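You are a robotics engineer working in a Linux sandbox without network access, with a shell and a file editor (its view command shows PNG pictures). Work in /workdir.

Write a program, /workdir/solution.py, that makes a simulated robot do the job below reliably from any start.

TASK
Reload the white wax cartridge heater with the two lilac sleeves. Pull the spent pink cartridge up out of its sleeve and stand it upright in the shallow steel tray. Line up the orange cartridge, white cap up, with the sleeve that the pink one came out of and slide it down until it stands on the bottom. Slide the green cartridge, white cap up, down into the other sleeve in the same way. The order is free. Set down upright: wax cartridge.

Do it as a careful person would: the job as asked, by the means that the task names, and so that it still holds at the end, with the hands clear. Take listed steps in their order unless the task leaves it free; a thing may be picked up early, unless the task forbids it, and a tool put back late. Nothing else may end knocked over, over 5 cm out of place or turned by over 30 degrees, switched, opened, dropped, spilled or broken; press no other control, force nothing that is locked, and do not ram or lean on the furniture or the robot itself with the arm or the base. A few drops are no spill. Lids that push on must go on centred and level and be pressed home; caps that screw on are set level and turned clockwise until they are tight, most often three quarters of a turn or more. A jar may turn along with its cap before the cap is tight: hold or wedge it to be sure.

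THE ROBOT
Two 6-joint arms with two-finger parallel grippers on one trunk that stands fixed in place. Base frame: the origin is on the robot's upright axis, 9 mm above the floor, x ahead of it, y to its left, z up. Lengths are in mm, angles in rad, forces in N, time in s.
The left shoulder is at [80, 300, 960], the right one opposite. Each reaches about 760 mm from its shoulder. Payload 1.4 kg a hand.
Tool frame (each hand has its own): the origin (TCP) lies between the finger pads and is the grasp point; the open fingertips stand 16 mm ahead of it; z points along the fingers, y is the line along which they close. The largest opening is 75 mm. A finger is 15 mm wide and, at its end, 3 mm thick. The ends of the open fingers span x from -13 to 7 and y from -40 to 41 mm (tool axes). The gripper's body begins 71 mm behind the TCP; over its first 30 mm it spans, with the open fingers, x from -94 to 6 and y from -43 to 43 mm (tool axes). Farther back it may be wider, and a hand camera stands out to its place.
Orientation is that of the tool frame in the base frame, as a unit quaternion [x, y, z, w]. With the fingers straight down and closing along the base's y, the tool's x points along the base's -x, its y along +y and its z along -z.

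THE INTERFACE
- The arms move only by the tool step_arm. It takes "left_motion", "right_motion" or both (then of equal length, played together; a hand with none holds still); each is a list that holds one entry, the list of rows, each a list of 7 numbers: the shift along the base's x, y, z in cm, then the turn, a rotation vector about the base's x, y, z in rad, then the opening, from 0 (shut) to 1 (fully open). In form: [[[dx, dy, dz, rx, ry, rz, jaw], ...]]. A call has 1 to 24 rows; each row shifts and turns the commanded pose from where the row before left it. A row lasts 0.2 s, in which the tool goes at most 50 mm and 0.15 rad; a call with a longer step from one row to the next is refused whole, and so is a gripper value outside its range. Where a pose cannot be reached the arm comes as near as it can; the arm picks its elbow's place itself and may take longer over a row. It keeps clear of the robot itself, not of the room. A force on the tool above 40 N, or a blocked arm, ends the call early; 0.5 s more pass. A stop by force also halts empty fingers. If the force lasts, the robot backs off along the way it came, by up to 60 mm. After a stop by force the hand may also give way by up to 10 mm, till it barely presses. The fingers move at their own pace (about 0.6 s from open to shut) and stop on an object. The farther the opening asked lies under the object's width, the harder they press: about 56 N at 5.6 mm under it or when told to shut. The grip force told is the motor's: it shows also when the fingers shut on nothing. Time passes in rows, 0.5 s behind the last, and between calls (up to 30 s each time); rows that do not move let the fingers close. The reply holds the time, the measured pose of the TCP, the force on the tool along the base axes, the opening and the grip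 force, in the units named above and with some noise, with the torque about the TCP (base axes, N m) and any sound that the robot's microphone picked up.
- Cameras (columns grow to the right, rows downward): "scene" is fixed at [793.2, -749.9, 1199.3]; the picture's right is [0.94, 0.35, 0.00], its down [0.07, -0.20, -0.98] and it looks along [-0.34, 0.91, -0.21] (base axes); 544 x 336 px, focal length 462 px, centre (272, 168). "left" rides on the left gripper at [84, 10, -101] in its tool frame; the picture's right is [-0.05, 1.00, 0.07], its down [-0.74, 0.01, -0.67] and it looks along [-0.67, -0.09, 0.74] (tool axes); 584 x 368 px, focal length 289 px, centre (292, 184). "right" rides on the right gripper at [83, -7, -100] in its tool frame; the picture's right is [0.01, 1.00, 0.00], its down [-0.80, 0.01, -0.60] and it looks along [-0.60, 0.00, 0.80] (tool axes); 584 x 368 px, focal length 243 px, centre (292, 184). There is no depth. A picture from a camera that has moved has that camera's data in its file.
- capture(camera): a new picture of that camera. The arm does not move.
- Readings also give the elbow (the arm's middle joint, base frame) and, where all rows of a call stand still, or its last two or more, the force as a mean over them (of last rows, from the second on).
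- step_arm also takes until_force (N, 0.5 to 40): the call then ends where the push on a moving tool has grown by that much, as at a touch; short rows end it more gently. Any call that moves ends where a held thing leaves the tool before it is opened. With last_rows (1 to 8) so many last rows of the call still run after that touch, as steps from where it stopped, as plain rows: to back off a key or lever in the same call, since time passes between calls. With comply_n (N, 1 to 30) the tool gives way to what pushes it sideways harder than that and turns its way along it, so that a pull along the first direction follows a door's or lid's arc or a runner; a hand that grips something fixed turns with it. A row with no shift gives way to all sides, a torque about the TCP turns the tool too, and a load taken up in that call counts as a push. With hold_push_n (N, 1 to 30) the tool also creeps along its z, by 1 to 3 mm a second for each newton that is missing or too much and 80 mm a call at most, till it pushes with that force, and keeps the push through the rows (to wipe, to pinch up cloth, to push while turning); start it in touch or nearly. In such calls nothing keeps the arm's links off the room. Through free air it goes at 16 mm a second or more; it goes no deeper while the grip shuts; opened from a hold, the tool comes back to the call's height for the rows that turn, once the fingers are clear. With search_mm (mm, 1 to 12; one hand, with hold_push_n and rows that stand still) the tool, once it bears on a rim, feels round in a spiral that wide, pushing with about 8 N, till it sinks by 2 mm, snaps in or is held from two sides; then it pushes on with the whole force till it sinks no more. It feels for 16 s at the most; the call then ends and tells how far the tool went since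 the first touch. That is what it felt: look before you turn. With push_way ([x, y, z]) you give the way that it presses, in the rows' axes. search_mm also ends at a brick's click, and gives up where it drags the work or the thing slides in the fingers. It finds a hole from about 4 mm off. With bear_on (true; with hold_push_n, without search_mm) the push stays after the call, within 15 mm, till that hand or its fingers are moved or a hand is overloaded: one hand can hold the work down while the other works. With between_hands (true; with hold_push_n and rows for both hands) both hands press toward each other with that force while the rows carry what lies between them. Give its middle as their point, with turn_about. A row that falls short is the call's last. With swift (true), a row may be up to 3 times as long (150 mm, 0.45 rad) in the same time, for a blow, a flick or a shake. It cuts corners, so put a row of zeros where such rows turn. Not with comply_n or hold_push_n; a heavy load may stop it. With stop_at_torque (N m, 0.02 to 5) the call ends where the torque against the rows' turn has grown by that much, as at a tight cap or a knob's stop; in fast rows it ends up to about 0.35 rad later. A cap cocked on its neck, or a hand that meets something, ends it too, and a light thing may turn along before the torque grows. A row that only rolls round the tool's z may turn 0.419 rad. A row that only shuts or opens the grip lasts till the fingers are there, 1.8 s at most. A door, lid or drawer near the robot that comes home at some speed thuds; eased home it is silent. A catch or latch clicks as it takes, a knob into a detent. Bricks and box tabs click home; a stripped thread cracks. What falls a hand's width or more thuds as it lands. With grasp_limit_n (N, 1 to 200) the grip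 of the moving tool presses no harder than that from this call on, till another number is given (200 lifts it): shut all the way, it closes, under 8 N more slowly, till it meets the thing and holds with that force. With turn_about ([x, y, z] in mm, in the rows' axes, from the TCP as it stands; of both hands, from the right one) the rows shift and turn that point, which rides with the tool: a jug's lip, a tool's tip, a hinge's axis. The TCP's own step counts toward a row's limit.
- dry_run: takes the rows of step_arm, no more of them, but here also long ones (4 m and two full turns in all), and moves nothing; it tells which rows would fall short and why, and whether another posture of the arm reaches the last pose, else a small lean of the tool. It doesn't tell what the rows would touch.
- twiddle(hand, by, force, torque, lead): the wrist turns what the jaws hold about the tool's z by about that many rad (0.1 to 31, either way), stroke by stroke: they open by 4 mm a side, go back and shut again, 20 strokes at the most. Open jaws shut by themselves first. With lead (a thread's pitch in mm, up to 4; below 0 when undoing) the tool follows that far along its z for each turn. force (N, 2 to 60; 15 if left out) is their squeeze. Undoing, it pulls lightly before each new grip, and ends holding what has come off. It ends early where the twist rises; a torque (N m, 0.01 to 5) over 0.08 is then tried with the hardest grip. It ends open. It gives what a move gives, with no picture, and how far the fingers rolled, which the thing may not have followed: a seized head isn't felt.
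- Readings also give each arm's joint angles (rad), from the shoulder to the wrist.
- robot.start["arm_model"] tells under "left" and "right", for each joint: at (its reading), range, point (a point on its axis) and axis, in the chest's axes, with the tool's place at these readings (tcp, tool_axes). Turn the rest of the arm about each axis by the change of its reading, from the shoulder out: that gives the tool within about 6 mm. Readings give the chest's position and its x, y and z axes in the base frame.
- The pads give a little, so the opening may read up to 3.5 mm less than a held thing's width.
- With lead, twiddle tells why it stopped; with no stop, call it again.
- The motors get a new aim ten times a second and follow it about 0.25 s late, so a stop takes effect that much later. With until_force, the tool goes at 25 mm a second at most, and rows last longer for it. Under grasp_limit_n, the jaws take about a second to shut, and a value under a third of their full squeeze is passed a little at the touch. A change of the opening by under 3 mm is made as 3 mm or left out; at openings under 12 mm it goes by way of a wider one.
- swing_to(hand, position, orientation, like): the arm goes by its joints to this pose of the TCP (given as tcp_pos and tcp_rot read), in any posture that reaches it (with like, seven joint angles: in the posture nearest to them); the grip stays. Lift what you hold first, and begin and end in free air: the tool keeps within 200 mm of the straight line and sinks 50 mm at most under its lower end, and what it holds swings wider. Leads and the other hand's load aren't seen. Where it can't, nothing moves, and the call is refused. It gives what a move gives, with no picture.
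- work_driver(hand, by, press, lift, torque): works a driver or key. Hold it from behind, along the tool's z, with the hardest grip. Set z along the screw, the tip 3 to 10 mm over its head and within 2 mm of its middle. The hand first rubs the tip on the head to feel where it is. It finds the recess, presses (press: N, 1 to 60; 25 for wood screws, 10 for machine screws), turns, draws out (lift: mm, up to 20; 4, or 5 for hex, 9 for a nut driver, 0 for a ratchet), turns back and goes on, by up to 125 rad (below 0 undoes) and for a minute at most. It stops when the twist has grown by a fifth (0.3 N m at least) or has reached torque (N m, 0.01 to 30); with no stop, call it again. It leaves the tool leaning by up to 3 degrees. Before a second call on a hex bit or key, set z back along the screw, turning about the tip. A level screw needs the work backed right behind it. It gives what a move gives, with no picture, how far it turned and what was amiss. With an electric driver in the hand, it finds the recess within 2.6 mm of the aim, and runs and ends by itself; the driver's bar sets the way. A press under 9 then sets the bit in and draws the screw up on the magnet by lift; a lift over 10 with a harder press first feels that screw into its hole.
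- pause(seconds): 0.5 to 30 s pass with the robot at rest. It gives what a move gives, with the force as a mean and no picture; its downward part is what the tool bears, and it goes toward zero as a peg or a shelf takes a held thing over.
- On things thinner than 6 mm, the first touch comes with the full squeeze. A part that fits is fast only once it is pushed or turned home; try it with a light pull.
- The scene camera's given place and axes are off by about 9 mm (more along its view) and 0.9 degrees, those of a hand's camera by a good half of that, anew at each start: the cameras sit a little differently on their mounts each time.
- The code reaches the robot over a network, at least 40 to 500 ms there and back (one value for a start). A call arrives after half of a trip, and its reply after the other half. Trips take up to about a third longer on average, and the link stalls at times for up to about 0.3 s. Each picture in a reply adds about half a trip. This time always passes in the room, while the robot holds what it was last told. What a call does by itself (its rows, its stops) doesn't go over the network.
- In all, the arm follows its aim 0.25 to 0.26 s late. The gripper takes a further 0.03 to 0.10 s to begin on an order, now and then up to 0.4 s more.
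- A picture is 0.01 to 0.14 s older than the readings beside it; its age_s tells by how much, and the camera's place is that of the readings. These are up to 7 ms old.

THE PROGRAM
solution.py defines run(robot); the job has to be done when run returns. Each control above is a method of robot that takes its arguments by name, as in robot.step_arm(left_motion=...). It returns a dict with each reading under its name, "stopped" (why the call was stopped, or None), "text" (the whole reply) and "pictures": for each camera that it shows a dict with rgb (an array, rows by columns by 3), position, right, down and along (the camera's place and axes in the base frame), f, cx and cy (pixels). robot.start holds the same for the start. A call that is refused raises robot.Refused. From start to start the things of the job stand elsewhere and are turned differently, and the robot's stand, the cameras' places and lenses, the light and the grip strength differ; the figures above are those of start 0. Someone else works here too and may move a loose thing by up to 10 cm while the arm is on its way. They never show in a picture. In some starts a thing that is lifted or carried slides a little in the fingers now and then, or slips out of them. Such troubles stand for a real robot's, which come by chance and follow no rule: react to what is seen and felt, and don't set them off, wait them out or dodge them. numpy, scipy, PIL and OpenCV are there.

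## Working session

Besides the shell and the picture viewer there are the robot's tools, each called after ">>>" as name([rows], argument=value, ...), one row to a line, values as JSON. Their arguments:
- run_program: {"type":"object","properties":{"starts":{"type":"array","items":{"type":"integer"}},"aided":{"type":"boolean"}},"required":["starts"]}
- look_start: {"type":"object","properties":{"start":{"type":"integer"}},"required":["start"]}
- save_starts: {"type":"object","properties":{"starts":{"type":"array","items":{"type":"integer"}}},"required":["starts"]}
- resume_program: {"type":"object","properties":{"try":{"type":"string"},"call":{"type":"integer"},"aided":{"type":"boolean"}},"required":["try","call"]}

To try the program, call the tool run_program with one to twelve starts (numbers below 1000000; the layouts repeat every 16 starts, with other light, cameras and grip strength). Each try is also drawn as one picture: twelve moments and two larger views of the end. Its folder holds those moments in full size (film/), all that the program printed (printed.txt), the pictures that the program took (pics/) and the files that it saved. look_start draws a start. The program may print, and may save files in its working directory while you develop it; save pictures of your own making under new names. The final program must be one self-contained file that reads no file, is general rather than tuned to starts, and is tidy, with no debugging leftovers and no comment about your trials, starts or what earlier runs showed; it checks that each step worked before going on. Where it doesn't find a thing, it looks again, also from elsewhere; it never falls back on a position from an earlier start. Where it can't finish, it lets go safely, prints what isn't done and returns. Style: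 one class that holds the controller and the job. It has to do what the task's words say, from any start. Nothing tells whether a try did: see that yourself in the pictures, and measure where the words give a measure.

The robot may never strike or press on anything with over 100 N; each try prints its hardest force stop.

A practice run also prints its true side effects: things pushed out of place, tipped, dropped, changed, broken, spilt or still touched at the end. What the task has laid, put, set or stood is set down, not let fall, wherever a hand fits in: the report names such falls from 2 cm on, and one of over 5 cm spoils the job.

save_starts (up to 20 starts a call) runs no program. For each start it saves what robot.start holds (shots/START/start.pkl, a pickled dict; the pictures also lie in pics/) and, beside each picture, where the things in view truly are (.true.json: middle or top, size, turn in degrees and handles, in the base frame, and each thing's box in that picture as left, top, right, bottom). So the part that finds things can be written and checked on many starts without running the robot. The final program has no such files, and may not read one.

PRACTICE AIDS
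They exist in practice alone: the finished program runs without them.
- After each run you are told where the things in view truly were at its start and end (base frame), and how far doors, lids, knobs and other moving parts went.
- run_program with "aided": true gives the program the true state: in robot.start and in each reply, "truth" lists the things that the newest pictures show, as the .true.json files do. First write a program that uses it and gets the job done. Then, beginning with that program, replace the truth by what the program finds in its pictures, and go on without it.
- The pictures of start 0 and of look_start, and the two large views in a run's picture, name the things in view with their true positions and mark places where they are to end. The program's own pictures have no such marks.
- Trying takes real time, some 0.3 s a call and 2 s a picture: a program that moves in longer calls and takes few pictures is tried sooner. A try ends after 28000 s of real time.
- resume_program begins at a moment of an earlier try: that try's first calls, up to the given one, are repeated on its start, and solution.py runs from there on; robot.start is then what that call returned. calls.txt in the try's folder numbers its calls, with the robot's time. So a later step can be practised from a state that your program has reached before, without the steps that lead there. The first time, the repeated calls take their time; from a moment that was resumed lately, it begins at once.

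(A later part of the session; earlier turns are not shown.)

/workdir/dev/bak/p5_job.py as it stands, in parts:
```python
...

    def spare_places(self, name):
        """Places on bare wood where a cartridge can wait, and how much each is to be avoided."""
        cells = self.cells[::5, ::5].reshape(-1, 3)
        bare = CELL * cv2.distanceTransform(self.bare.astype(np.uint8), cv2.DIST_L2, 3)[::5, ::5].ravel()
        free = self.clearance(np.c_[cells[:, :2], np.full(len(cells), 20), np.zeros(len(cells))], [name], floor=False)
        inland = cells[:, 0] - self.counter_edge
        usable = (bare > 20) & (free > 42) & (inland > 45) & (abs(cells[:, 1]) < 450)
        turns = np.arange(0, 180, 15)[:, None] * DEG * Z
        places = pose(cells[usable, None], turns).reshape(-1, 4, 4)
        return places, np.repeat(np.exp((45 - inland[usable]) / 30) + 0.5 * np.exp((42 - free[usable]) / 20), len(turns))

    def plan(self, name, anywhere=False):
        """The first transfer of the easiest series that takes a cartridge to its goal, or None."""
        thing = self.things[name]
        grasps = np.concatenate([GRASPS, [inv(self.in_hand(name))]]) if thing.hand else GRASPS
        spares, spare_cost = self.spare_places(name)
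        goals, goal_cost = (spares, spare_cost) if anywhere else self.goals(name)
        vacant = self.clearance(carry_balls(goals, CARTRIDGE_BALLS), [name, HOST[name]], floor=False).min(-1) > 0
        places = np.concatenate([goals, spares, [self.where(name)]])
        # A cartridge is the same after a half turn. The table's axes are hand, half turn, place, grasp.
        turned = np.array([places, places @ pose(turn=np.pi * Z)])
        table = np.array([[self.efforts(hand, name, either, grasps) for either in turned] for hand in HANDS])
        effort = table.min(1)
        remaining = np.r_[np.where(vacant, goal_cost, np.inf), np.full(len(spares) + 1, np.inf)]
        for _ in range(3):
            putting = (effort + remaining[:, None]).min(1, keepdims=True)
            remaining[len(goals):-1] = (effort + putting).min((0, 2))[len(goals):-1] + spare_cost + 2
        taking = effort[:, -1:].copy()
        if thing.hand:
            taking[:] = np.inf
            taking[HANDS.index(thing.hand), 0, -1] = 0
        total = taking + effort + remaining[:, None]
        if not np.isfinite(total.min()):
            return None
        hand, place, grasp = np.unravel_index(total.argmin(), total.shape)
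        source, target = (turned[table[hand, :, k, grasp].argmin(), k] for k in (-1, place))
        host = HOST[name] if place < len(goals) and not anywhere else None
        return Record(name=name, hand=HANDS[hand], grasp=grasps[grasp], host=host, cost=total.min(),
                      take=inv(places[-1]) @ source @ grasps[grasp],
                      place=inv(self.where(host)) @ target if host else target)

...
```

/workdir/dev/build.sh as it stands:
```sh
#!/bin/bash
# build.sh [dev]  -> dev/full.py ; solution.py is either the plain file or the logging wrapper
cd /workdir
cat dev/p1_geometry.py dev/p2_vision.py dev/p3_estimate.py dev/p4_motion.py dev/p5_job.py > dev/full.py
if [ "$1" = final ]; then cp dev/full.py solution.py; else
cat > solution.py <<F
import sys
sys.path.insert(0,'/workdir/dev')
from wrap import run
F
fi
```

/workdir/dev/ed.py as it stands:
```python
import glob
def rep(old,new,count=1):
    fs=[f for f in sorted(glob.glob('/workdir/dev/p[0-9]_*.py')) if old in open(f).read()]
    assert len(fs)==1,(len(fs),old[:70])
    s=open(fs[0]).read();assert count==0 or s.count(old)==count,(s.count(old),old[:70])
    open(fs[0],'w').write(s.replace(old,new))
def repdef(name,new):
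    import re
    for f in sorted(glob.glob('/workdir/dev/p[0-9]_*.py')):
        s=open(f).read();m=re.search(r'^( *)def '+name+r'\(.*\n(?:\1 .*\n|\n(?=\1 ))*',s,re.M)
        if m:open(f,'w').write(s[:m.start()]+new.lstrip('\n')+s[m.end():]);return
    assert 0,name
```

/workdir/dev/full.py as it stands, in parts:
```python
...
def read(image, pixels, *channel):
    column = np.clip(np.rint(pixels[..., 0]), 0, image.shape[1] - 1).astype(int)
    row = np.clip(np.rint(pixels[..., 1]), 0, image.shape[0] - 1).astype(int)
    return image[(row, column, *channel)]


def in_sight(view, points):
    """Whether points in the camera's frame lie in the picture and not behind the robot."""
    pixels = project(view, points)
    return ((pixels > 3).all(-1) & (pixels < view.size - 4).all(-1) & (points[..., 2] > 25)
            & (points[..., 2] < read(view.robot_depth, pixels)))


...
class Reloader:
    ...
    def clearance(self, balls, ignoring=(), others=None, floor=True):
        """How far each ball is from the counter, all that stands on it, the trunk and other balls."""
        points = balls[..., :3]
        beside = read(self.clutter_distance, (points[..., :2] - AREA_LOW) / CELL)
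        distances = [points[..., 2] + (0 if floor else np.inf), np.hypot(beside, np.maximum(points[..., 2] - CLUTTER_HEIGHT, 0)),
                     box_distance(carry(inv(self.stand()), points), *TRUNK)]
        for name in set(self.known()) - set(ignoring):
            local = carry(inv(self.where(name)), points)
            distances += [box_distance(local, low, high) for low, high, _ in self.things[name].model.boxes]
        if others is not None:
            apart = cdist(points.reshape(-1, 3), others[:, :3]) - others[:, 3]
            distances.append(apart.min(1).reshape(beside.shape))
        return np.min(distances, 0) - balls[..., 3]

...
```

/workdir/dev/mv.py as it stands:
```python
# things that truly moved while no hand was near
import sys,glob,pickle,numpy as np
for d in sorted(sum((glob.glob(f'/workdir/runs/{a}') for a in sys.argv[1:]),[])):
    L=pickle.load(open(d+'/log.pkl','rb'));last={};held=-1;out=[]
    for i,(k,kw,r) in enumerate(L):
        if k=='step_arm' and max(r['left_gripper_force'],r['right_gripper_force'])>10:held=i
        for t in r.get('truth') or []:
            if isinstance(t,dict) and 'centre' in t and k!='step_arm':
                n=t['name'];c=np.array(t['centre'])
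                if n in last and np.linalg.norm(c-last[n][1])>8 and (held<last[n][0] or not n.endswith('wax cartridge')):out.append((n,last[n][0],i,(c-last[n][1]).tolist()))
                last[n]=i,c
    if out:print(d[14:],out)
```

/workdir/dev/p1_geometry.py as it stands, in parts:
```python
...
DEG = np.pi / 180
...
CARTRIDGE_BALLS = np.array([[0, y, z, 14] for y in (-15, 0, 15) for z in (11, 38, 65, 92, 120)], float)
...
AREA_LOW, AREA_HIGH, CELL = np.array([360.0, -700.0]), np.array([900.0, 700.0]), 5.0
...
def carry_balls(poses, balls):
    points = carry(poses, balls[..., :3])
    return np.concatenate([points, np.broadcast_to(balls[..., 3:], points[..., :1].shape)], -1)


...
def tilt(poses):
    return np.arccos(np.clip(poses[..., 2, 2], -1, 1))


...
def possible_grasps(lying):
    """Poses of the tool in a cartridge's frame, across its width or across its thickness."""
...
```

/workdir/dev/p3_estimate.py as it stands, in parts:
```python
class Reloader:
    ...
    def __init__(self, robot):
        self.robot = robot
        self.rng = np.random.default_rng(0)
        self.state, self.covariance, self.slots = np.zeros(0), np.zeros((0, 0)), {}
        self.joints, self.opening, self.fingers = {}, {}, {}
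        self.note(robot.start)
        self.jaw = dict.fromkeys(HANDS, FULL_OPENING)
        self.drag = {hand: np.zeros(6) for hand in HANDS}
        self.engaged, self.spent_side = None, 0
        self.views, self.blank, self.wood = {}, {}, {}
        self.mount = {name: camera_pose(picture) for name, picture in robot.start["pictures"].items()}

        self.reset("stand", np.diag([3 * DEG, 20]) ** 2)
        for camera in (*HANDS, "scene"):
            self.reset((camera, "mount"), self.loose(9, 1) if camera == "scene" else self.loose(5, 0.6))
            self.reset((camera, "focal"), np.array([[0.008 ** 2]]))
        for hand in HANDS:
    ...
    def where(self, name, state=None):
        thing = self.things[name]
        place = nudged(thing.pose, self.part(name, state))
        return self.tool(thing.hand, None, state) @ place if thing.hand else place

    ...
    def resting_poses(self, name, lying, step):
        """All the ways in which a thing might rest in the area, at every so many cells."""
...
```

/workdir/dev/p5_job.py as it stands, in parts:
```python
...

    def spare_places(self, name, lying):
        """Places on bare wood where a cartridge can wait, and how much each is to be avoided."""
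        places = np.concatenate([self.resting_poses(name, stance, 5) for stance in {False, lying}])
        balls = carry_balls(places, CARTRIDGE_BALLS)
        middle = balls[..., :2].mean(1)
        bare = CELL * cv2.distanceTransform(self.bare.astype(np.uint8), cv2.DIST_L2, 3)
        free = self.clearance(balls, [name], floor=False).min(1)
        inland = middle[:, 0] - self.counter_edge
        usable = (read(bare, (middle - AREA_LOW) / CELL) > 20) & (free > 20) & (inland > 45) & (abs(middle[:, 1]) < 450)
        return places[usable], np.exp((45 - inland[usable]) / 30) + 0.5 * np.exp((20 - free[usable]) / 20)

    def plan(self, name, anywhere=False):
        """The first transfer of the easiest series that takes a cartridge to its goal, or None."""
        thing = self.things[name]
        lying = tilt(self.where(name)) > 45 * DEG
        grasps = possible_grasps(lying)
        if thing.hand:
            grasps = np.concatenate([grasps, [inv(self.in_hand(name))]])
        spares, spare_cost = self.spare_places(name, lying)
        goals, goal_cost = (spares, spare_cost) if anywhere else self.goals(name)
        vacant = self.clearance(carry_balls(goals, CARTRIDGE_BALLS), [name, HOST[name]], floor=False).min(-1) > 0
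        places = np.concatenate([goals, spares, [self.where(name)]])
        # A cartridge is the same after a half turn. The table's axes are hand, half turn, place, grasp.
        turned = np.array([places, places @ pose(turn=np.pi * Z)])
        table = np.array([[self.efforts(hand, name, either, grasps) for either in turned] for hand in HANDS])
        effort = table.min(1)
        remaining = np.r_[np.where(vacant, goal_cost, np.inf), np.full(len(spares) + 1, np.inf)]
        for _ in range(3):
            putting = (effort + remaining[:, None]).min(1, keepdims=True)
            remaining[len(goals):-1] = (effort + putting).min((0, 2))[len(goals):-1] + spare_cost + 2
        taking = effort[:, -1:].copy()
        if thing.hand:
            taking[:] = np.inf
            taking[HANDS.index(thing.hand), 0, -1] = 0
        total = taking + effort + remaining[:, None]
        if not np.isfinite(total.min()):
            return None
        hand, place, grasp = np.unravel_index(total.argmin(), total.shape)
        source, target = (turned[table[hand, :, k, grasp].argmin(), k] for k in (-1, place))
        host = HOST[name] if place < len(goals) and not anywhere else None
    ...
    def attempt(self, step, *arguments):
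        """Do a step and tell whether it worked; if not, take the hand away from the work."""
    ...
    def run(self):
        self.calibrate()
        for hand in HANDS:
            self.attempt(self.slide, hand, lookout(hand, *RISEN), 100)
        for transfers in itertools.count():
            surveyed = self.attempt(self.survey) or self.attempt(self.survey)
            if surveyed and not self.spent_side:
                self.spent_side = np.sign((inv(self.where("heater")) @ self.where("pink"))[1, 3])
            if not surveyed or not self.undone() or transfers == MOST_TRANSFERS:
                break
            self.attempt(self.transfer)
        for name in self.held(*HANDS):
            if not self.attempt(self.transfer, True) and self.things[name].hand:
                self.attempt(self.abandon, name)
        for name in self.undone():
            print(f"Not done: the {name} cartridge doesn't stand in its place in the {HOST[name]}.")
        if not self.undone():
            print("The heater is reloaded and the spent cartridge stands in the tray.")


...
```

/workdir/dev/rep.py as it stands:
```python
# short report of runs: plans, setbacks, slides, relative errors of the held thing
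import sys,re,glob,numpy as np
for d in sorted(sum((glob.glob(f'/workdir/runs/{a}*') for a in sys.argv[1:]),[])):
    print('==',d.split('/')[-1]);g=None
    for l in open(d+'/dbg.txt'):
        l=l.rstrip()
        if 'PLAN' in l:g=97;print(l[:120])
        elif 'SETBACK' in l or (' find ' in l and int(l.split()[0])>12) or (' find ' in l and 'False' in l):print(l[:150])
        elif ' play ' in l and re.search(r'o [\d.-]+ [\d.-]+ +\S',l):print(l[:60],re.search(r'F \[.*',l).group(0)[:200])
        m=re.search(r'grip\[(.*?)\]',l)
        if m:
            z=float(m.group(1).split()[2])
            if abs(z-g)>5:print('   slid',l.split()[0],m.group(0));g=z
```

```bash
cd /workdir/dev && python - <<'E'
from ed import *
rep("def spare_places(self, name, lying):","def spare_places(self, name):")
rep("""        places = np.concatenate([self.resting_poses(name, stance, 5) for stance in {False, lying}])
        balls = carry_balls(places, CARTRIDGE_BALLS)
        middle = balls[..., :2].mean(1)
        bare = CELL * cv2.distanceTransform(self.bare.astype(np.uint8), cv2.DIST_L2, 3)
        free = self.clearance(balls, [name], floor=False).min(1)
        inland = middle[:, 0] - self.counter_edge
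        usable = (read(bare, (middle - AREA_LOW) / CELL) > 20) & (free > 20) & (inland > 45) & (abs(middle[:, 1]) < 450)
        return places[usable], np.exp((45 - inland[usable]) / 30) + 0.5 * np.exp((20 - free[usable]) / 20)
""","""        places = self.resting_poses(name, False, 5)
        foot = places[:, :3, 3]
        bare = CELL * cv2.distanceTransform(self.bare.astype(np.uint8), cv2.DIST_L2, 3)
        free = self.clearance(np.c_[foot + 20 * Z, np.zeros(len(foot))], [name], floor=False)
        inland = foot[:, 0] - self.counter_edge
        usable = (on_map(bare, foot) > 20) & (free > 42) & (inland > 45) & (abs(foot[:, 1]) < 450)
        return places[usable], np.exp((45 - inland[usable]) / 30) + 0.5 * np.exp((42 - free[usable]) / 20)
""")
rep("""        lying = tilt(self.where(name)) > 45 * DEG
        grasps = possible_grasps(lying)
""","""        grasps = possible_grasps(lying=tilt(self.where(name)) > 45 * DEG)
""")
rep("self.spare_places(name, lying)","self.spare_places(name)")
rep("beside = read(self.clutter_distance, (points[..., :2] - AREA_LOW) / CELL)","beside = on_map(self.clutter_distance, points)")
rep('''def in_sight(view, points):''','''def on_map(grid, points):
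    """What a map of the counter holds under the points."""
    return read(grid, (points[..., :2] - AREA_LOW) / CELL)


def in_sight(view, points):''')
rep("""        taking = effort[:, -1:].copy()
""","""        # After setbacks in a row, chance leads to other grasps than the one that keeps failing.
        taking = effort[:, -1:] + self.rng.exponential(max(self.setbacks - 1, 0), (2, 1, len(grasps)))
""")
rep("self.engaged, self.spent_side = None, 0","self.engaged, self.spent_side, self.setbacks = None, 0, 0")
rep("""            self.attempt(self.transfer)
""","""            self.setbacks = 0 if self.attempt(self.transfer) else self.setbacks + 1
""")
E
./build.sh; python -c "import full"; cat ../solution.py
```

```text
import sys
sys.path.insert(0,'/workdir/dev')
from wrap import run
```

>>> run_program(starts=[200,201,202,203,204,205,206,207,208,209,210,211], aided=true)

```text
start 200: the program ran to its end; ended at 266 s after 211 calls; force stops 0; side effects: none; picture: runs/012_start200/film.png
truly, at the start (base frame, mm): rose wax cartridge middle [600.0, -99.0, 992.0], turned -92.0 degrees; kidney tray top [640.0, 52.0, 870.0], turned 6.0 degrees; honey wax cartridge middle [660.0, 220.0, 934.0], turned 70.0 degrees; aloe wax cartridge middle [644.0, -343.0, 934.0], turned -118.0 degrees; right cartridge sleeve top [598.0, -171.0, 925.0], turned -92.0 degrees; wax cartridge heater switch middle [521.0, -83.0, 893.0], turned to -0.0 degrees (shut 0.0, open 50.0); wax cartridge heater middle [584.0, -135.0, 933.0], turned -92.0 degrees; kidney tray middle [640.0, 52.0, 877.0], turned 6.0 degrees; wax cartridge heater cord middle [751.0, -193.0, 882.0]; teal mask bowl middle [799.0, -248.0, 900.0], turned -56.0 degrees; top tool drawer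 middle [670.0, 43.0, 713.0], slid to 0.0 (shut 0.0, open 336.0); silicone practice pad middle [826.0, 329.0, 874.0], turned -92.0 degrees
truly, at the end (base frame, mm): rose wax cartridge middle [646.0, 55.0, 938.0], turned -75.0 degrees; kidney tray top [640.0, 52.0, 870.0], turned 6.0 degrees; honey wax cartridge middle [603.0, -98.0, 992.0], turned 88.0 degrees; left cartridge sleeve top [600.0, -99.0, 925.0], turned -92.0 degrees; aloe wax cartridge middle [600.0, -171.0, 992.0], turned -93.0 degrees; right cartridge sleeve top [598.0, -171.0, 925.0], turned -92.0 degrees; wax cartridge heater switch middle [521.0, -83.0, 893.0], turned to -0.0 degrees (shut 0.0, open 50.0); wax cartridge heater middle [584.0, -135.0, 933.0], turned -92.0 degrees; kidney tray middle [640.0, 52.0, 877.0], turned 6.0 degrees
truly, parts that move: wax cartridge heater switch turns from 0 (shut) to 50 (open) degrees: -0 at the start, -0 to -0 on the way, -0 at the end; top tool drawer slides from 0 (shut) to 336 (open) mm: 0 at the start, 0 to 0 on the way, 0 at the end; ultrasonic skin scrubber power button slides from 0 (shut) to 4 (open) mm: -0 at the start, -0 to -0 on the way, -0 at the end; wax tin heater dial turns from 0 (shut) to 180 (open) degrees: 0 at the start, 0 to 0 on the way, 0 at the end
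The heater is reloaded and the spent cartridge stands in the tray.

start 201: the program ran to its end; ended at 304 s after 212 calls; force stops 0; side effects: none; picture: runs/012_start201/film.png
truly, at the start (base frame, mm): rose wax cartridge middle [592.0, -96.0, 976.0], turned -93.0 degrees; kidney tray top [643.0, 53.0, 855.0], turned 10.0 degrees; honey wax cartridge middle [521.0, 294.0, 918.0], turned -7.0 degrees; left cartridge sleeve top [592.0, -96.0, 910.0], turned -93.0 degrees; aloe wax cartridge middle [629.0, -378.0, 918.0], turned 28.0 degrees; wax cartridge heater middle [575.0, -131.0, 918.0], turned -93.0 degrees; wax cartridge heater switch middle [513.0, -78.0, 877.0], turned to -0.0 degrees (shut 0.0, open 50.0); wax cartridge heater cord middle [739.0, -196.0, 864.0]; water jug middle [574.0, -632.0, 914.0], turned 87.0 degrees; teal mask bowl middle [790.0, -252.0, 884.0], turned 7.0 degrees; open clay mask pot middle [799.0, -374.0, 872.0], turned -93.0 degrees; kidney tray middle [643.0, 53.0, 862.0], turned 10.0 degrees; wax bead cup middle [793.0, -484.0, 894.0], turned -3.0 degrees
truly, at the end (base frame, mm): rose wax cartridge middle [646.0, 55.0, 922.0], turned -80.0 degrees; kidney tray top [643.0, 53.0, 855.0], turned 10.0 degrees; honey wax cartridge middle [594.0, -95.0, 976.0], turned -93.0 degrees; left cartridge sleeve top [592.0, -96.0, 910.0], turned -93.0 degrees; aloe wax cartridge middle [589.0, -168.0, 976.0], turned 87.0 degrees; right cartridge sleeve top [588.0, -168.0, 910.0], turned -93.0 degrees; wax cartridge heater switch middle [513.0, -78.0, 877.0], turned to -0.0 degrees (shut 0.0, open 50.0); wax cartridge heater middle [574.0, -131.0, 918.0], turned -93.0 degrees; kidney tray middle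 [643.0, 53.0, 862.0], turned 10.0 degrees
truly, parts that move: wax cartridge heater switch turns from 0 (shut) to 50 (open) degrees: -0 at the start, -0 to -0 on the way, -0 at the end; ultrasonic skin scrubber power button slides from 0 (shut) to 4 (open) mm: -0 at the start, -0 to -0 on the way, -0 at the end; top tool drawer slides from 0 (shut) to 336 (open) mm: 0 at the start, 0 to 0 on the way, 0 at the end; bench scale tare button slides from 0 (shut) to 2 (open) mm: -0 at the start, -0 to -0 on the way, -0 at the end; vortex mixer switch turns from 0 (shut) to 50 (open) degrees: -0 at the start, -0 to -0 on the way, -0 at the end
The heater is reloaded and the spent cartridge stands in the tray.

start 202: the program ran to its end; ended at 345 s after 239 calls; force stops 0; side effects: none; picture: runs/012_start202/film.png
truly, at the start (base frame, mm): rose wax cartridge middle [573.0, 46.0, 986.0], turned -84.0 degrees; kidney tray top [593.0, 202.0, 864.0], turned 3.0 degrees; honey wax cartridge middle [625.0, 402.0, 928.0], turned 58.0 degrees; aloe wax cartridge middle [551.0, -252.0, 928.0], turned 138.0 degrees; right cartridge sleeve top [581.0, -25.0, 919.0], turned -84.0 degrees; kidney tray middle [593.0, 202.0, 871.0], turned 3.0 degrees; water jug middle [643.0, -486.0, 923.0], turned 96.0 degrees; top tool drawer middle [623.0, 197.0, 706.0], slid to 0.0 (shut 0.0, open 336.0); wax cartridge heater middle [561.0, 9.0, 927.0], turned -84.0 degrees; ultrasonic skin scrubber middle [756.0, 322.0, 938.0], turned -84.0 degrees; silicone practice pad middle [738.0, 501.0, 868.0], turned -84.0 degrees; pink mask bowl middle [796.0, 199.0, 891.0], turned -19.0 degrees; wax cartridge heater cord middle [735.0, -30.0, 872.0]; wax bead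 cup middle [834.0, -303.0, 903.0], turned 6.0 degrees; open clay mask pot middle [822.0, -194.0, 881.0], turned -84.0 degrees; second tool drawer middle [623.0, 197.0, 526.0], slid to 0.0 (shut 0.0, open 336.0)
truly, at the end (base frame, mm): rose wax cartridge middle [597.0, 201.0, 932.0], turned -127.0 degrees; kidney tray top [593.0, 202.0, 864.0], turned 3.0 degrees; honey wax cartridge middle [576.0, 45.0, 986.0], turned 96.0 degrees; left cartridge sleeve top [573.0, 46.0, 919.0], turned -84.0 degrees; aloe wax cartridge middle [580.0, -27.0, 986.0], turned 96.0 degrees; right cartridge sleeve top [581.0, -25.0, 919.0], turned -84.0 degrees; wax cartridge heater middle [561.0, 9.0, 927.0], turned -84.0 degrees; wax cartridge heater switch middle [492.0, 51.0, 886.0], turned to -0.0 degrees (shut 0.0, open 50.0); kidney tray middle [593.0, 202.0, 871.0], turned 3.0 degrees
truly, parts that move: top tool drawer slides from 0 (shut) to 336 (open) mm: 0 at the start, 0 to 0 on the way, 0 at the end; second tool drawer slides from 0 (shut) to 336 (open) mm: 0 at the start, 0 to 0 on the way, 0 at the end; oil cupboard door turns from 0 (shut) to 105 (open) degrees: 0 at the start, 0 to 0 on the way, 0 at the end; wax cartridge heater switch turns from 0 (shut) to 50 (open) degrees: -0 at the start, -0 to -0 on the way, -0 at the end; ultrasonic skin scrubber power button slides from 0 (shut) to 4 (open) mm: -0 at the start, -0 to -0 on the way, -0 at the end; bench scale tare button slides from 0 (shut) to 2 (open) mm: -0 at the start, -0 to -0 on the way, -0 at the end; vortex mixer switch turns from 0 (shut) to 50 (open) degrees: -0 at the start, -0 to -0 on the way, -0 at the end; wax tin heater dial turns from 0 (shut) to 180 (open) degrees: 0 at the start, 0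 to 0 on the way, 0 at the end
Setback: the pink cartridge slid in the fingers and was set back.
Setback: the orange cartridge slid in the fingers and was set back.
The heater is reloaded and the spent cartridge stands in the tray.

start 203: the program ran to its end; ended at 351 s after 256 calls; force stops 0; side effects: none; picture: runs/012_start203/film.png
truly, at the start (base frame, mm): rose wax cartridge middle [568.0, -133.0, 992.0], turned -95.0 degrees; kidney tray top [615.0, 2.0, 871.0], turned 10.0 degrees; honey wax cartridge middle [543.0, 167.0, 934.0], turned -24.0 degrees; left cartridge sleeve top [568.0, -133.0, 926.0], turned -95.0 degrees; aloe wax cartridge middle [650.0, -374.0, 934.0], turned -9.0 degrees; right cartridge sleeve top [562.0, -205.0, 926.0], turned -95.0 degrees; wax cartridge heater middle [549.0, -168.0, 934.0], turned -95.0 degrees; wax cartridge heater switch middle [490.0, -112.0, 893.0], turned to -0.0 degrees (shut 0.0, open 50.0); wax cartridge heater cord middle [716.0, -232.0, 887.0]; teal mask bowl middle [753.0, -289.0, 900.0], turned -49.0 degrees; kidney tray middle [615.0, 2.0, 878.0], turned 10.0 degrees; water jug middle [530.0, -669.0, 930.0], turned 85.0 degrees; open clay mask pot middle [764.0, -419.0, 888.0], turned -95.0 degrees; wax bead cup middle [754.0, -528.0, 910.0], turned -5.0 degrees; top tool drawer middle [648.0, 4.0, 713.0], slid to 0.0 (shut 0.0, open 336.0); mask brush middle [816.0, -196.0, 874.0], turned -11.0 degrees
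truly, at the end (base frame, mm): rose wax cartridge middle [618.0, 3.0, 938.0], turned -89.0 degrees; kidney tray top [615.0, 2.0, 871.0], turned 10.0 degrees; honey wax cartridge middle [571.0, -131.0, 992.0], turned -95.0 degrees; left cartridge sleeve top [568.0, -133.0, 926.0], turned -95.0 degrees; aloe wax cartridge middle [564.0, -204.0, 992.0], turned 85.0 degrees; right cartridge sleeve top [562.0, -205.0, 926.0], turned -95.0 degrees; wax cartridge heater switch middle [490.0, -112.0, 893.0], turned to -0.0 degrees (shut 0.0, open 50.0); wax cartridge heater middle [549.0, -168.0, 934.0], turned -95.0 degrees; kidney tray middle [615.0, 2.0, 878.0], turned 10.0 degrees
truly, parts that move: wax cartridge heater switch turns from 0 (shut) to 50 (open) degrees: -0 at the start, -0 to -0 on the way, -0 at the end; top tool drawer slides from 0 (shut) to 336 (open) mm: 0 at the start, 0 to 0 on the way, 0 at the end; ultrasonic skin scrubber power button slides from 0 (shut) to 4 (open) mm: -0 at the start, -0 to -0 on the way, -0 at the end; bench scale tare button slides from 0 (shut) to 2 (open) mm: -0 at the start, -0 to -0 on the way, -0 at the end
Setback: the green cartridge slid in the fingers and was set back.
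The heater is reloaded and the spent cartridge stands in the tray.

start 204: the program ran to its end; ended at 329 s after 266 calls; force stops 0; side effects: none; picture: runs/012_start204/film.png
truly, at the start (base frame, mm): rose wax cartridge middle [620.0, 28.0, 994.0], turned -85.0 degrees; honey wax cartridge middle [707.0, 285.0, 936.0], turned -131.0 degrees; aloe wax cartridge middle [558.0, -295.0, 936.0], turned 94.0 degrees; right cartridge sleeve top [627.0, -44.0, 927.0], turned -85.0 degrees; kidney tray middle [629.0, 182.0, 879.0], turned -4.0 degrees; wax cartridge heater switch middle [540.0, 34.0, 895.0], turned to -0.0 degrees (shut 0.0, open 50.0); water jug middle [683.0, -505.0, 932.0], turned 95.0 degrees; top tool drawer middle [673.0, 177.0, 714.0], slid to 0.0 (shut 0.0, open 336.0); wax cartridge heater middle [608.0, -9.0, 935.0], turned -85.0 degrees; ultrasonic skin scrubber middle [807.0, 301.0, 947.0], turned -85.0 degrees; silicone practice pad middle [792.0, 480.0, 876.0], turned -85.0 degrees
truly, at the end (base frame, mm): rose wax cartridge middle [639.0, 180.0, 940.0], turned -84.0 degrees; kidney tray top [629.0, 182.0, 872.0], turned -4.0 degrees; honey wax cartridge middle [618.0, 26.0, 994.0], turned -85.0 degrees; left cartridge sleeve top [620.0, 28.0, 927.0], turned -85.0 degrees; aloe wax cartridge middle [629.0, -44.0, 994.0], turned 92.0 degrees; right cartridge sleeve top [627.0, -44.0, 927.0], turned -85.0 degrees; wax cartridge heater switch middle [540.0, 34.0, 895.0], turned to -0.0 degrees (shut 0.0, open 50.0); wax cartridge heater middle [608.0, -9.0, 935.0], turned -85.0 degrees; kidney tray middle [629.0, 182.0, 879.0], turned -4.0 degrees
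truly, parts that move: wax cartridge heater switch turns from 0 (shut) to 50 (open) degrees: -0 at the start, -0 to -0 on the way, -0 at the end; top tool drawer slides from 0 (shut) to 336 (open) mm: 0 at the start, 0 to 0 on the way, 0 at the end; ultrasonic skin scrubber power button slides from 0 (shut) to 4 (open) mm: -0 at the start, -0 to -0 on the way, -0 at the end; bench scale tare button slides from 0 (shut) to 2 (open) mm: -0 at the start, -0 to -0 on the way, -0 at the end; vortex mixer switch turns from 0 (shut) to 50 (open) degrees: -0 at the start, -0 to -0 on the way, -0 at the end
Setback: the green cartridge met something on its way down.
Setback: the green cartridge met something on its way down.
The heater is reloaded and the spent cartridge stands in the tray.

start 205: the program ran to its end; ended at 350 s after 209 calls; force stops 0; side effects: none; picture: runs/012_start205/film.png
truly, at the start (base frame, mm): rose wax cartridge middle [554.0, -100.0, 977.0], turned -92.0 degrees; kidney tray top [591.0, 56.0, 855.0], turned -17.0 degrees; honey wax cartridge middle [631.0, 226.0, 919.0], turned 147.0 degrees; left cartridge sleeve top [554.0, -100.0, 910.0], turned -92.0 degrees; aloe wax cartridge middle [465.0, -389.0, 919.0], turned -122.0 degrees; right cartridge sleeve top [552.0, -172.0, 910.0], turned -92.0 degrees; wax cartridge heater middle [537.0, -135.0, 918.0], turned -92.0 degrees; kidney tray middle [591.0, 56.0, 862.0], turned -17.0 degrees; top tool drawer middle [624.0, 42.0, 697.0], slid to 0.0 (shut 0.0, open 336.0); ultrasonic skin scrubber middle [773.0, 148.0, 929.0], turned -92.0 degrees; water jug middle [549.0, -636.0, 915.0], turned 88.0 degrees; wax cartridge heater cord middle [707.0, -186.0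, 875.0]; teal mask bowl middle [725.0, -242.0, 885.0], turned 33.0 degrees
truly, at the end (base frame, mm): rose wax cartridge middle [594.0, 58.0, 923.0], turned -77.0 degrees; kidney tray top [591.0, 56.0, 855.0], turned -17.0 degrees; honey wax cartridge middle [556.0, -99.0, 977.0], turned 89.0 degrees; left cartridge sleeve top [554.0, -100.0, 910.0], turned -92.0 degrees; aloe wax cartridge middle [554.0, -169.0, 977.0], turned -92.0 degrees; right cartridge sleeve top [552.0, -172.0, 910.0], turned -92.0 degrees; wax cartridge heater switch middle [474.0, -83.0, 878.0], turned to -0.0 degrees (shut 0.0, open 50.0); wax cartridge heater middle [537.0, -135.0, 918.0], turned -92.0 degrees; kidney tray middle [591.0, 56.0, 862.0], turned -17.0 degrees; wax cartridge heater cord middle [707.0, -186.0, 875.0]; ultrasonic skin scrubber power button middle [761.0, 148.0, 944.0], slid to -0.0 (shut 0.0, open 4.0)
truly, parts that move: top tool drawer slides from 0 (shut) to 336 (open) mm: 0 at the start, 0 to 0 on the way, 0 at the end; wax cartridge heater switch turns from 0 (shut) to 50 (open) degrees: -0 at the start, -0 to -0 on the way, -0 at the end; ultrasonic skin scrubber power button slides from 0 (shut) to 4 (open) mm: -0 at the start, -0 to -0 on the way, -0 at the end; wax tin heater dial turns from 0 (shut) to 180 (open) degrees: 0 at the start, 0 to 0 on the way, 0 at the end
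The heater is reloaded and the spent cartridge stands in the tray.

start 206: the program ran to its end; ended at 321 s after 208 calls; force stops 0; side effects: none; picture: runs/012_start206/film.png
truly, at the start (base frame, mm): rose wax cartridge middle [593.0, -75.0, 985.0], turned -92.0 degrees; kidney tray top [635.0, 56.0, 863.0], turned -15.0 degrees; honey wax cartridge middle [731.0, 214.0, 927.0], turned -105.0 degrees; left cartridge sleeve top [593.0, -75.0, 918.0], turned -92.0 degrees; aloe wax cartridge middle [591.0, -269.0, 927.0], turned 98.0 degrees; wax cartridge heater middle [576.0, -110.0, 926.0], turned -92.0 degrees; wax cartridge heater switch middle [514.0, -58.0, 885.0], turned to -0.0 degrees (shut 0.0, open 50.0); kidney tray middle [635.0, 56.0, 870.0], turned -15.0 degrees; water jug middle [582.0, -612.0, 922.0], turned 88.0 degrees; wax cartridge heater cord middle [745.0, -168.0, 879.0]; teal mask bowl middle [784.0, -227.0, 893.0], turned -40.0 degrees; top tool drawer middle [665.0, 66.0, 705.0], slid to 0.0 (shut 0.0, open 336.0); open clay mask pot middle [803.0, -350.0, 880.0], turned -92.0 degrees; wax bead cup middle [799.0, -460.0, 902.0], turned -2.0 degrees; silicone practice pad middle [825.0, 350.0, 867.0], turned -92.0 degrees; ultrasonic skin scrubber middle [815.0, 170.0, 937.0], turned -92.0 degrees
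truly, at the end (base frame, mm): rose wax cartridge middle [632.0, 61.0, 931.0], turned -76.0 degrees; kidney tray top [635.0, 56.0, 863.0], turned -15.0 degrees; honey wax cartridge middle [595.0, -74.0, 985.0], turned -93.0 degrees; left cartridge sleeve top [593.0, -75.0, 918.0], turned -92.0 degrees; aloe wax cartridge middle [589.0, -146.0, 985.0], turned 88.0 degrees; right cartridge sleeve top [590.0, -147.0, 918.0], turned -92.0 degrees; wax cartridge heater switch middle [514.0, -58.0, 885.0], turned to -0.0 degrees (shut 0.0, open 50.0); wax cartridge heater middle [576.0, -110.0, 926.0], turned -92.0 degrees; kidney tray middle [635.0, 56.0, 870.0], turned -15.0 degrees
truly, parts that move: wax cartridge heater switch turns from 0 (shut) to 50 (open) degrees: -0 at the start, -0 to -0 on the way, -0 at the end; top tool drawer slides from 0 (shut) to 336 (open) mm: 0 at the start, 0 to 0 on the way, 0 at the end; ultrasonic skin scrubber power button slides from 0 (shut) to 4 (open) mm: -0 at the start, -0 to -0 on the way, -0 at the end
The heater is reloaded and the spent cartridge stands in the tray.

start 207: the program ran to its end; ended at 288 s after 212 calls; force stops 0; side effects: none; picture: runs/012_start207/film.png
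truly, at the start (base frame, mm): rose wax cartridge middle [563.0, -65.0, 977.0], turned -89.0 degrees; kidney tray top [584.0, 70.0, 855.0], turned 1.0 degrees; honey wax cartridge middle [653.0, 305.0, 919.0], turned -83.0 degrees; left cartridge sleeve top [563.0, -65.0, 910.0], turned -89.0 degrees; aloe wax cartridge middle [489.0, -232.0, 919.0], turned -26.0 degrees; right cartridge sleeve top [564.0, -137.0, 910.0], turned -89.0 degrees; kidney tray middle [584.0, 70.0, 862.0], turned 1.0 degrees; wax cartridge heater switch middle [483.0, -53.0, 878.0], turned to -0.0 degrees (shut 0.0, open 50.0); wax cartridge heater middle [548.0, -102.0, 918.0], turned -89.0 degrees; top tool drawer middle [626.0, 80.0, 697.0], slid to 0.0 (shut 0.0, open 336.0); silicone practice pad middle [769.0, 372.0, 859.0], turned -89.0 degrees; ultrasonic skin scrubber middle [770.0, 192.0, 929.0], turned -89.0 degrees; water jug middle [585.0, -602.0, 915.0], turned 91.0 degrees; wax cartridge heater cord middle [715.0, -143.0, 874.0]
truly, at the end (base frame, mm): rose wax cartridge middle [590.0, 74.0, 923.0], turned -79.0 degrees; kidney tray top [584.0, 70.0, 855.0], turned 1.0 degrees; honey wax cartridge middle [564.0, -66.0, 977.0], turned -88.0 degrees; left cartridge sleeve top [563.0, -65.0, 910.0], turned -89.0 degrees; aloe wax cartridge middle [567.0, -136.0, 977.0], turned -90.0 degrees; right cartridge sleeve top [564.0, -137.0, 910.0], turned -89.0 degrees; wax cartridge heater switch middle [483.0, -53.0, 878.0], turned to -0.0 degrees (shut 0.0, open 50.0); wax cartridge heater middle [548.0, -102.0, 918.0], turned -89.0 degrees; kidney tray middle [584.0, 70.0, 862.0], turned 1.0 degrees; wax cartridge heater cord middle [715.0, -143.0, 874.0]
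truly, parts that move: wax cartridge heater switch turns from 0 (shut) to 50 (open) degrees: -0 at the start, -0 to -0 on the way, -0 at the end; top tool drawer slides from 0 (shut) to 336 (open) mm: 0 at the start, 0 to 0 on the way, 0 at the end; ultrasonic skin scrubber power button slides from 0 (shut) to 4 (open) mm: -0 at the start, -0 to -0 on the way, -0 at the end; wax tin heater dial turns from 0 (shut) to 180 (open) degrees: 0 at the start, 0 to 0 on the way, 0 at the end
Setback: the right arm was stopped: stopped in row 2 (right hand): the held thing left the tool; the commanded pose is now the measured one.
Setback: the orange cartridge slid in the fingers and was set back.
The heater is reloaded and the spent cartridge stands in the tray.

start 208: the program ran to its end; ended at 624 s after 386 calls; force stops 0; side effects: none; picture: runs/012_start208/film.png
truly, at the start (base frame, mm): rose wax cartridge middle [592.0, -62.0, 975.0], turned -94.0 degrees; kidney tray top [622.0, 76.0, 854.0], turned 3.0 degrees; honey wax cartridge middle [683.0, 238.0, 917.0], turned -44.0 degrees; left cartridge sleeve top [592.0, -62.0, 909.0], turned -94.0 degrees; aloe wax cartridge middle [647.0, -268.0, 917.0], turned -122.0 degrees; right cartridge sleeve top [588.0, -134.0, 909.0], turned -94.0 degrees; wax cartridge heater middle [574.0, -97.0, 917.0], turned -94.0 degrees; wax cartridge heater switch middle [513.0, -43.0, 876.0], turned to -0.0 degrees (shut 0.0, open 50.0); kidney tray middle [622.0, 76.0, 861.0], turned 3.0 degrees; water jug middle [570.0, -599.0, 913.0], turned 86.0 degrees; wax cartridge heater cord middle [738.0, -168.0, 861.0]; top tool drawer middle [667.0, 77.0, 696.0], slid to 0.0 (shut 0.0, open 336.0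); open clay mask pot middle [797.0, -342.0, 871.0], turned -94.0 degrees; wax bead cup middle [790.0, -452.0, 893.0], turned -4.0 degrees; teal mask bowl middle [822.0, -217.0, 883.0], turned -13.0 degrees; ultrasonic skin scrubber middle [820.0, 178.0, 928.0], turned -94.0 degrees
truly, at the end (base frame, mm): rose wax cartridge middle [629.0, 72.0, 921.0], turned -77.0 degrees; kidney tray top [622.0, 76.0, 854.0], turned 3.0 degrees; honey wax cartridge middle [593.0, -63.0, 975.0], turned -94.0 degrees; left cartridge sleeve top [592.0, -62.0, 909.0], turned -94.0 degrees; aloe wax cartridge middle [590.0, -136.0, 975.0], turned -93.0 degrees; right cartridge sleeve top [588.0, -134.0, 909.0], turned -94.0 degrees; wax cartridge heater switch middle [513.0, -43.0, 876.0], turned to -0.0 degrees (shut 0.0, open 50.0); wax cartridge heater middle [574.0, -97.0, 917.0], turned -94.0 degrees; kidney tray middle [622.0, 76.0, 861.0], turned 3.0 degrees
truly, parts that move: wax cartridge heater switch turns from 0 (shut) to 50 (open) degrees: -0 at the start, -0 to -0 on the way, -0 at the end; top tool drawer slides from 0 (shut) to 336 (open) mm: 0 at the start, 0 to 0 on the way, 0 at the end; ultrasonic skin scrubber power button slides from 0 (shut) to 4 (open) mm: -0 at the start, -0 to -0 on the way, -0 at the end; vortex mixer switch turns from 0 (shut) to 50 (open) degrees: -0 at the start, -0 to -0 on the way, -0 at the end; wax tin heater dial turns from 0 (shut) to 180 (open) degrees: 0 at the start, 0 to 0 on the way, 0 at the end
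Setback: the orange cartridge isn't where it was.
Setback: the orange cartridge isn't where it was.
Setback: the orange cartridge isn't where it was.
Setback: the orange cartridge isn't where it was.
Setback: the orange cartridge isn't where it was.
Setback: the orange cartridge isn't where it was.
Setback: the orange cartridge isn't where it was.
Setback: the orange cartridge isn't where it was.
Setback: the orange cartridge isn't where it was.
Setback: the orange cartridge isn't where it was.
Setback: the orange cartridge isn't where it was.
Setback: the orange cartridge isn't where it was.
Setback: the orange cartridge isn't where it was.
Setback: not where it was: orange.
Setback: the orange cartridge met something on its way down.
The heater is reloaded and the spent cartridge stands in the tray.

start 209: the program ran to its end; ended at 313 s after 183 calls; force stops 0; side effects: none; picture: runs/012_start209/film.png
truly, at the start (base frame, mm): rose wax cartridge middle [613.0, -25.0, 981.0], turned -88.0 degrees; kidney tray top [634.0, 120.0, 860.0], turned -17.0 degrees; honey wax cartridge middle [558.0, 244.0, 923.0], turned -142.0 degrees; aloe wax cartridge middle [678.0, -265.0, 923.0], turned -63.0 degrees; kidney tray middle [634.0, 120.0, 867.0], turned -17.0 degrees; wax cartridge heater middle [599.0, -62.0, 923.0], turned -88.0 degrees; water jug middle [646.0, -561.0, 919.0], turned 92.0 degrees; top tool drawer middle [673.0, 121.0, 702.0], slid to 0.0 (shut 0.0, open 336.0); teal mask bowl middle [780.0, -149.0, 889.0], turned -50.0 degrees; ultrasonic skin scrubber middle [815.0, 237.0, 934.0], turned -88.0 degrees; silicone practice pad middle [810.0, 417.0, 864.0], turned -88.0 degrees; wax cartridge heater cord middle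 [779.0, -99.0, 870.0]; open clay mask pot middle [845.0, -282.0, 877.0], turned -88.0 degrees
truly, at the end (base frame, mm): rose wax cartridge middle [628.0, 124.0, 927.0], turned -67.0 degrees; kidney tray top [634.0, 120.0, 860.0], turned -17.0 degrees; honey wax cartridge middle [614.0, -27.0, 981.0], turned -87.0 degrees; left cartridge sleeve top [612.0, -25.0, 915.0], turned -87.0 degrees; aloe wax cartridge middle [615.0, -97.0, 981.0], turned -88.0 degrees; right cartridge sleeve top [616.0, -97.0, 915.0], turned -87.0 degrees; wax cartridge heater switch middle [532.0, -14.0, 882.0], turned to -0.0 degrees (shut 0.0, open 50.0); wax cartridge heater middle [599.0, -62.0, 923.0], turned -87.0 degrees; kidney tray middle [634.0, 120.0, 867.0], turned -17.0 degrees
truly, parts that move: top tool drawer slides from 0 (shut) to 336 (open) mm: 0 at the start, 0 to 0 on the way, 0 at the end; wax cartridge heater switch turns from 0 (shut) to 50 (open) degrees: -0 at the start, -0 to -0 on the way, -0 at the end; ultrasonic skin scrubber power button slides from 0 (shut) to 4 (open) mm: -0 at the start, -0 to -0 on the way, -0 at the end; bench scale tare button slides from 0 (shut) to 2 (open) mm: -0 at the start, -0 to -0 on the way, -0 at the end; vortex mixer switch turns from 0 (shut) to 50 (open) degrees: -0 at the start, -0 to -0 on the way, -0 at the end
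The heater is reloaded and the spent cartridge stands in the tray.

start 210: the program ran to its end; ended at 351 s after 252 calls; force stops 0; side effects: none; picture: runs/012_start210/film.png
truly, at the start (base frame, mm): rose wax cartridge middle [582.0, -85.0, 986.0], turned -97.0 degrees; kidney tray top [629.0, 49.0, 864.0], turned -24.0 degrees; honey wax cartridge middle [721.0, 227.0, 928.0], turned -116.0 degrees; left cartridge sleeve top [582.0, -85.0, 919.0], turned -97.0 degrees; aloe wax cartridge middle [604.0, -253.0, 928.0], turned -160.0 degrees; wax cartridge heater middle [563.0, -119.0, 927.0], turned -97.0 degrees; wax cartridge heater switch middle [505.0, -62.0, 887.0], turned to -0.0 degrees (shut 0.0, open 50.0); water jug middle [533.0, -619.0, 924.0], turned 83.0 degrees; wax cartridge heater cord middle [722.0, -198.0, 872.0]; kidney tray middle [629.0, 49.0, 871.0], turned -24.0 degrees; teal mask bowl middle [791.0, -256.0, 894.0], turned -7.0 degrees; wax bead cup middle [760.0, -484.0, 904.0], turned -7.0 degrees; top tool drawer middle [665.0, 50.0, 707.0], slid to 0.0 (shut 0.0, open 336.0); ultrasonic skin scrubber power button middle [810.0, 144.0, 953.0], slid to -0.0 (shut 0.0, open 4.0)
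truly, at the end (base frame, mm): rose wax cartridge middle [621.0, 53.0, 932.0], turned -75.0 degrees; kidney tray top [629.0, 49.0, 864.0], turned -24.0 degrees; honey wax cartridge middle [585.0, -85.0, 986.0], turned -97.0 degrees; left cartridge sleeve top [587.0, -84.0, 919.0], turned -99.0 degrees; aloe wax cartridge middle [574.0, -158.0, 986.0], turned 81.0 degrees; right cartridge sleeve top [576.0, -156.0, 919.0], turned -99.0 degrees; wax cartridge heater middle [566.0, -118.0, 927.0], turned -99.0 degrees; wax cartridge heater switch middle [510.0, -59.0, 887.0], turned to -0.0 degrees (shut 0.0, open 50.0); kidney tray middle [629.0, 49.0, 871.0], turned -24.0 degrees
truly, parts that move: wax cartridge heater switch turns from 0 (shut) to 50 (open) degrees: -0 at the start, -0 to -0 on the way, -0 at the end; top tool drawer slides from 0 (shut) to 336 (open) mm: 0 at the start, 0 to 0 on the way, 0 at the end; ultrasonic skin scrubber power button slides from 0 (shut) to 4 (open) mm: -0 at the start, -0 to -0 on the way, -0 at the end; bench scale tare button slides from 0 (shut) to 2 (open) mm: -0 at the start, -0 to -0 on the way, -0 at the end; vortex mixer switch turns from 0 (shut) to 50 (open) degrees: -0 at the start, -0 to -0 on the way, -0 at the end; wax tin heater dial turns from 0 (shut) to 180 (open) degrees: 0 at the start, 0 to 0 on the way, 0 at the end
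Setback: the green cartridge slid in the fingers and was set back.
The heater is reloaded and the spent cartridge stands in the tray.

start 211: the program ran to its end; ended at 292 s after 202 calls; force stops 0; side effects: none; picture: runs/012_start211/film.png
truly, at the start (base frame, mm): rose wax cartridge middle [632.0, -37.0, 976.0], turned -89.0 degrees; kidney tray top [666.0, 119.0, 854.0], turned -17.0 degrees; honey wax cartridge middle [542.0, 354.0, 918.0], turned 180.0 degrees; left cartridge sleeve top [632.0, -37.0, 909.0], turned -89.0 degrees; aloe wax cartridge middle [634.0, -200.0, 918.0], turned -38.0 degrees; right cartridge sleeve top [633.0, -109.0, 909.0], turned -89.0 degrees; wax cartridge heater switch middle [552.0, -25.0, 877.0], turned to -0.0 degrees (shut 0.0, open 50.0); wax cartridge heater middle [617.0, -73.0, 917.0], turned -89.0 degrees; kidney tray middle [666.0, 119.0, 861.0], turned -17.0 degrees; water jug middle [656.0, -573.0, 914.0], turned 91.0 degrees; top tool drawer middle [695.0, 108.0, 697.0], slid to 0.0 (shut 0.0, open 336.0); wax cartridge heater cord middle [785.0, -124.0, 866.0]; ultrasonic skin scrubber middle [838.0, 222.0, 929.0], turned -89.0 degrees
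truly, at the end (base frame, mm): rose wax cartridge middle [651.0, 125.0, 922.0], turned -59.0 degrees; kidney tray top [666.0, 119.0, 854.0], turned -17.0 degrees; honey wax cartridge middle [630.0, -36.0, 976.0], turned 91.0 degrees; left cartridge sleeve top [631.0, -37.0, 909.0], turned -88.0 degrees; aloe wax cartridge middle [636.0, -109.0, 976.0], turned -88.0 degrees; right cartridge sleeve top [633.0, -109.0, 909.0], turned -88.0 degrees; wax cartridge heater switch middle [551.0, -25.0, 877.0], turned to -0.0 degrees (shut 0.0, open 50.0); wax cartridge heater middle [617.0, -73.0, 917.0], turned -88.0 degrees; kidney tray middle [666.0, 119.0, 861.0], turned -17.0 degrees
truly, parts that move: wax cartridge heater switch turns from 0 (shut) to 50 (open) degrees: -0 at the start, -0 to -0 on the way, -0 at the end; top tool drawer slides from 0 (shut) to 336 (open) mm: 0 at the start, 0 to 0 on the way, 0 at the end; ultrasonic skin scrubber power button slides from 0 (shut) to 4 (open) mm: -0 at the start, -0 to -0 on the way, -0 at the end; wax tin heater dial turns from 0 (shut) to 180 (open) degrees: 0 at the start, 0 to 0 on the way, 0 at the end
The heater is reloaded and the spent cartridge stands in the tray.
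```

```bash
cd /workdir/dev && python rep.py 012_start208 | head -70; python mv.py '012*'
```

```text
== 012_start208
 12 t=26 PLAN pink right w 50.0 pitch 19 from [612 -18 154] -1 to tray [633 121 100] 17 cost 0.92 1.4s
 55 t=83 PLAN green right w 50.0 pitch 32 from [680 -218 97] -29 to heater [612 -91 155] 0 cost 2.51 1.6s
126 t=160 PLAN orange left w 23.0 pitch 25 from [656 282 97] -39 to None [560 225 97] -45 cost 4.25 1.9s
129 t=170 SETBACK in pick the orange cartridge isn't where it was
136 t=180 PLAN orange left w 23.0 pitch 25 from [656 282 97] -39 to None [560 225 97] -45 cost 4.32 2.0s
139 t=190 SETBACK in pick the orange cartridge isn't where it was
146 t=201 PLAN orange left w 23.0 pitch 25 from [656 282 97] -39 to None [560 225 97] -45 cost 4.90 2.0s
149 t=211 SETBACK in pick the orange cartridge isn't where it was
156 t=221 PLAN orange left w 23.0 pitch 32 from [656 282 97] -39 to None [560 225 97] -45 cost 5.43 1.9s
159 t=231 SETBACK in pick the orange cartridge isn't where it was
166 t=242 PLAN orange left w 50.0 pitch 10 from [656 282 97] 50 to heater [612 -20 155] 0 cost 4.91 2.0s
169 t=253 SETBACK in pick the orange cartridge isn't where it was
177 t=266 PLAN orange left w 23.0 pitch 25 from [656 282 97] -40 to None [560 225 97] -45 cost 5.59 2.0s
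180 t=276 SETBACK in pick the orange cartridge isn't where it was
187 t=287 PLAN orange left w 50.0 pitch 10 from [656 282 97] 49 to heater [612 -20 155] 0 cost 6.47 2.0s
190 t=298 SETBACK in pick the orange cartridge isn't where it was
198 t=312 PLAN orange left w 23.0 pitch 25 from [656 281 97] -40 to None [560 225 97] -45 cost 6.52 2.1s
201 t=322 SETBACK in pick the orange cartridge isn't where it was
208 t=333 PLAN orange left w 50.0 pitch 10 from [656 281 97] 50 to heater [612 -20 155] 0 cost 5.04 2.1s
211 t=344 SETBACK in pick the orange cartridge isn't where it was
218 t=355 PLAN orange left w 50.0 pitch 19 from [656 281 97] 50 to None [560 225 97] 45 cost 6.05 2.0s
221 t=366 SETBACK in pick the orange cartridge isn't where it was
228 t=377 PLAN orange left w 50.0 pitch 10 from [656 281 97] 50 to heater [613 -21 155] 0 cost 4.41 2.0s
231 t=388 SETBACK in pick the orange cartridge isn't where it was
238 t=400 PLAN orange left w 50.0 pitch 10 from [656 281 97] 50 to heater [613 -20 155] 0 cost 5.83 2.0s
241 t=410 SETBACK in pick the orange cartridge isn't where it was
248 t=422 PLAN orange left w 23.0 pitch 10 from [656 281 97] -40 to None [560 -200 97] -45 cost 7.48 2.0s
251 t=432 SETBACK in pick the orange cartridge isn't where it was
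258 t=444 PLAN orange left w 50.0 pitch 19 from [656 281 97] 50 to None [560 225 97] 45 cost 8.39 1.9s
282 t=481 SETBACK in line_up not where it was: orange
   slid 287 grip[-7.9 -0.1 86.8]
287 t=489 PLAN orange left w 50.0 pitch 19 from [556 222 137] 45 to None [554 219 87] 45 cost 4.85 2.5s
   slid 293 grip[-7.9 -0.1 86.6]
316 t=530 PLAN orange right w 50.0 pitch 19 from [570 225 97] 47 to heater [613 -21 155] 0 cost 1.49 2.3s
347 t=577 SETBACK in put the orange cartridge met something on its way down
353 t=583 PLAN orange right w 50.0 pitch 19 from [616 -20 251] 1 to heater [611 -21 157] 0 cost 0.69 2.4s
012_start202 [('mask spatula', 139, 182, [-73.0, 716.0, 0.0]), ('mask spatula', 182, 196, [73.0, -716.0, 0.0])]
```

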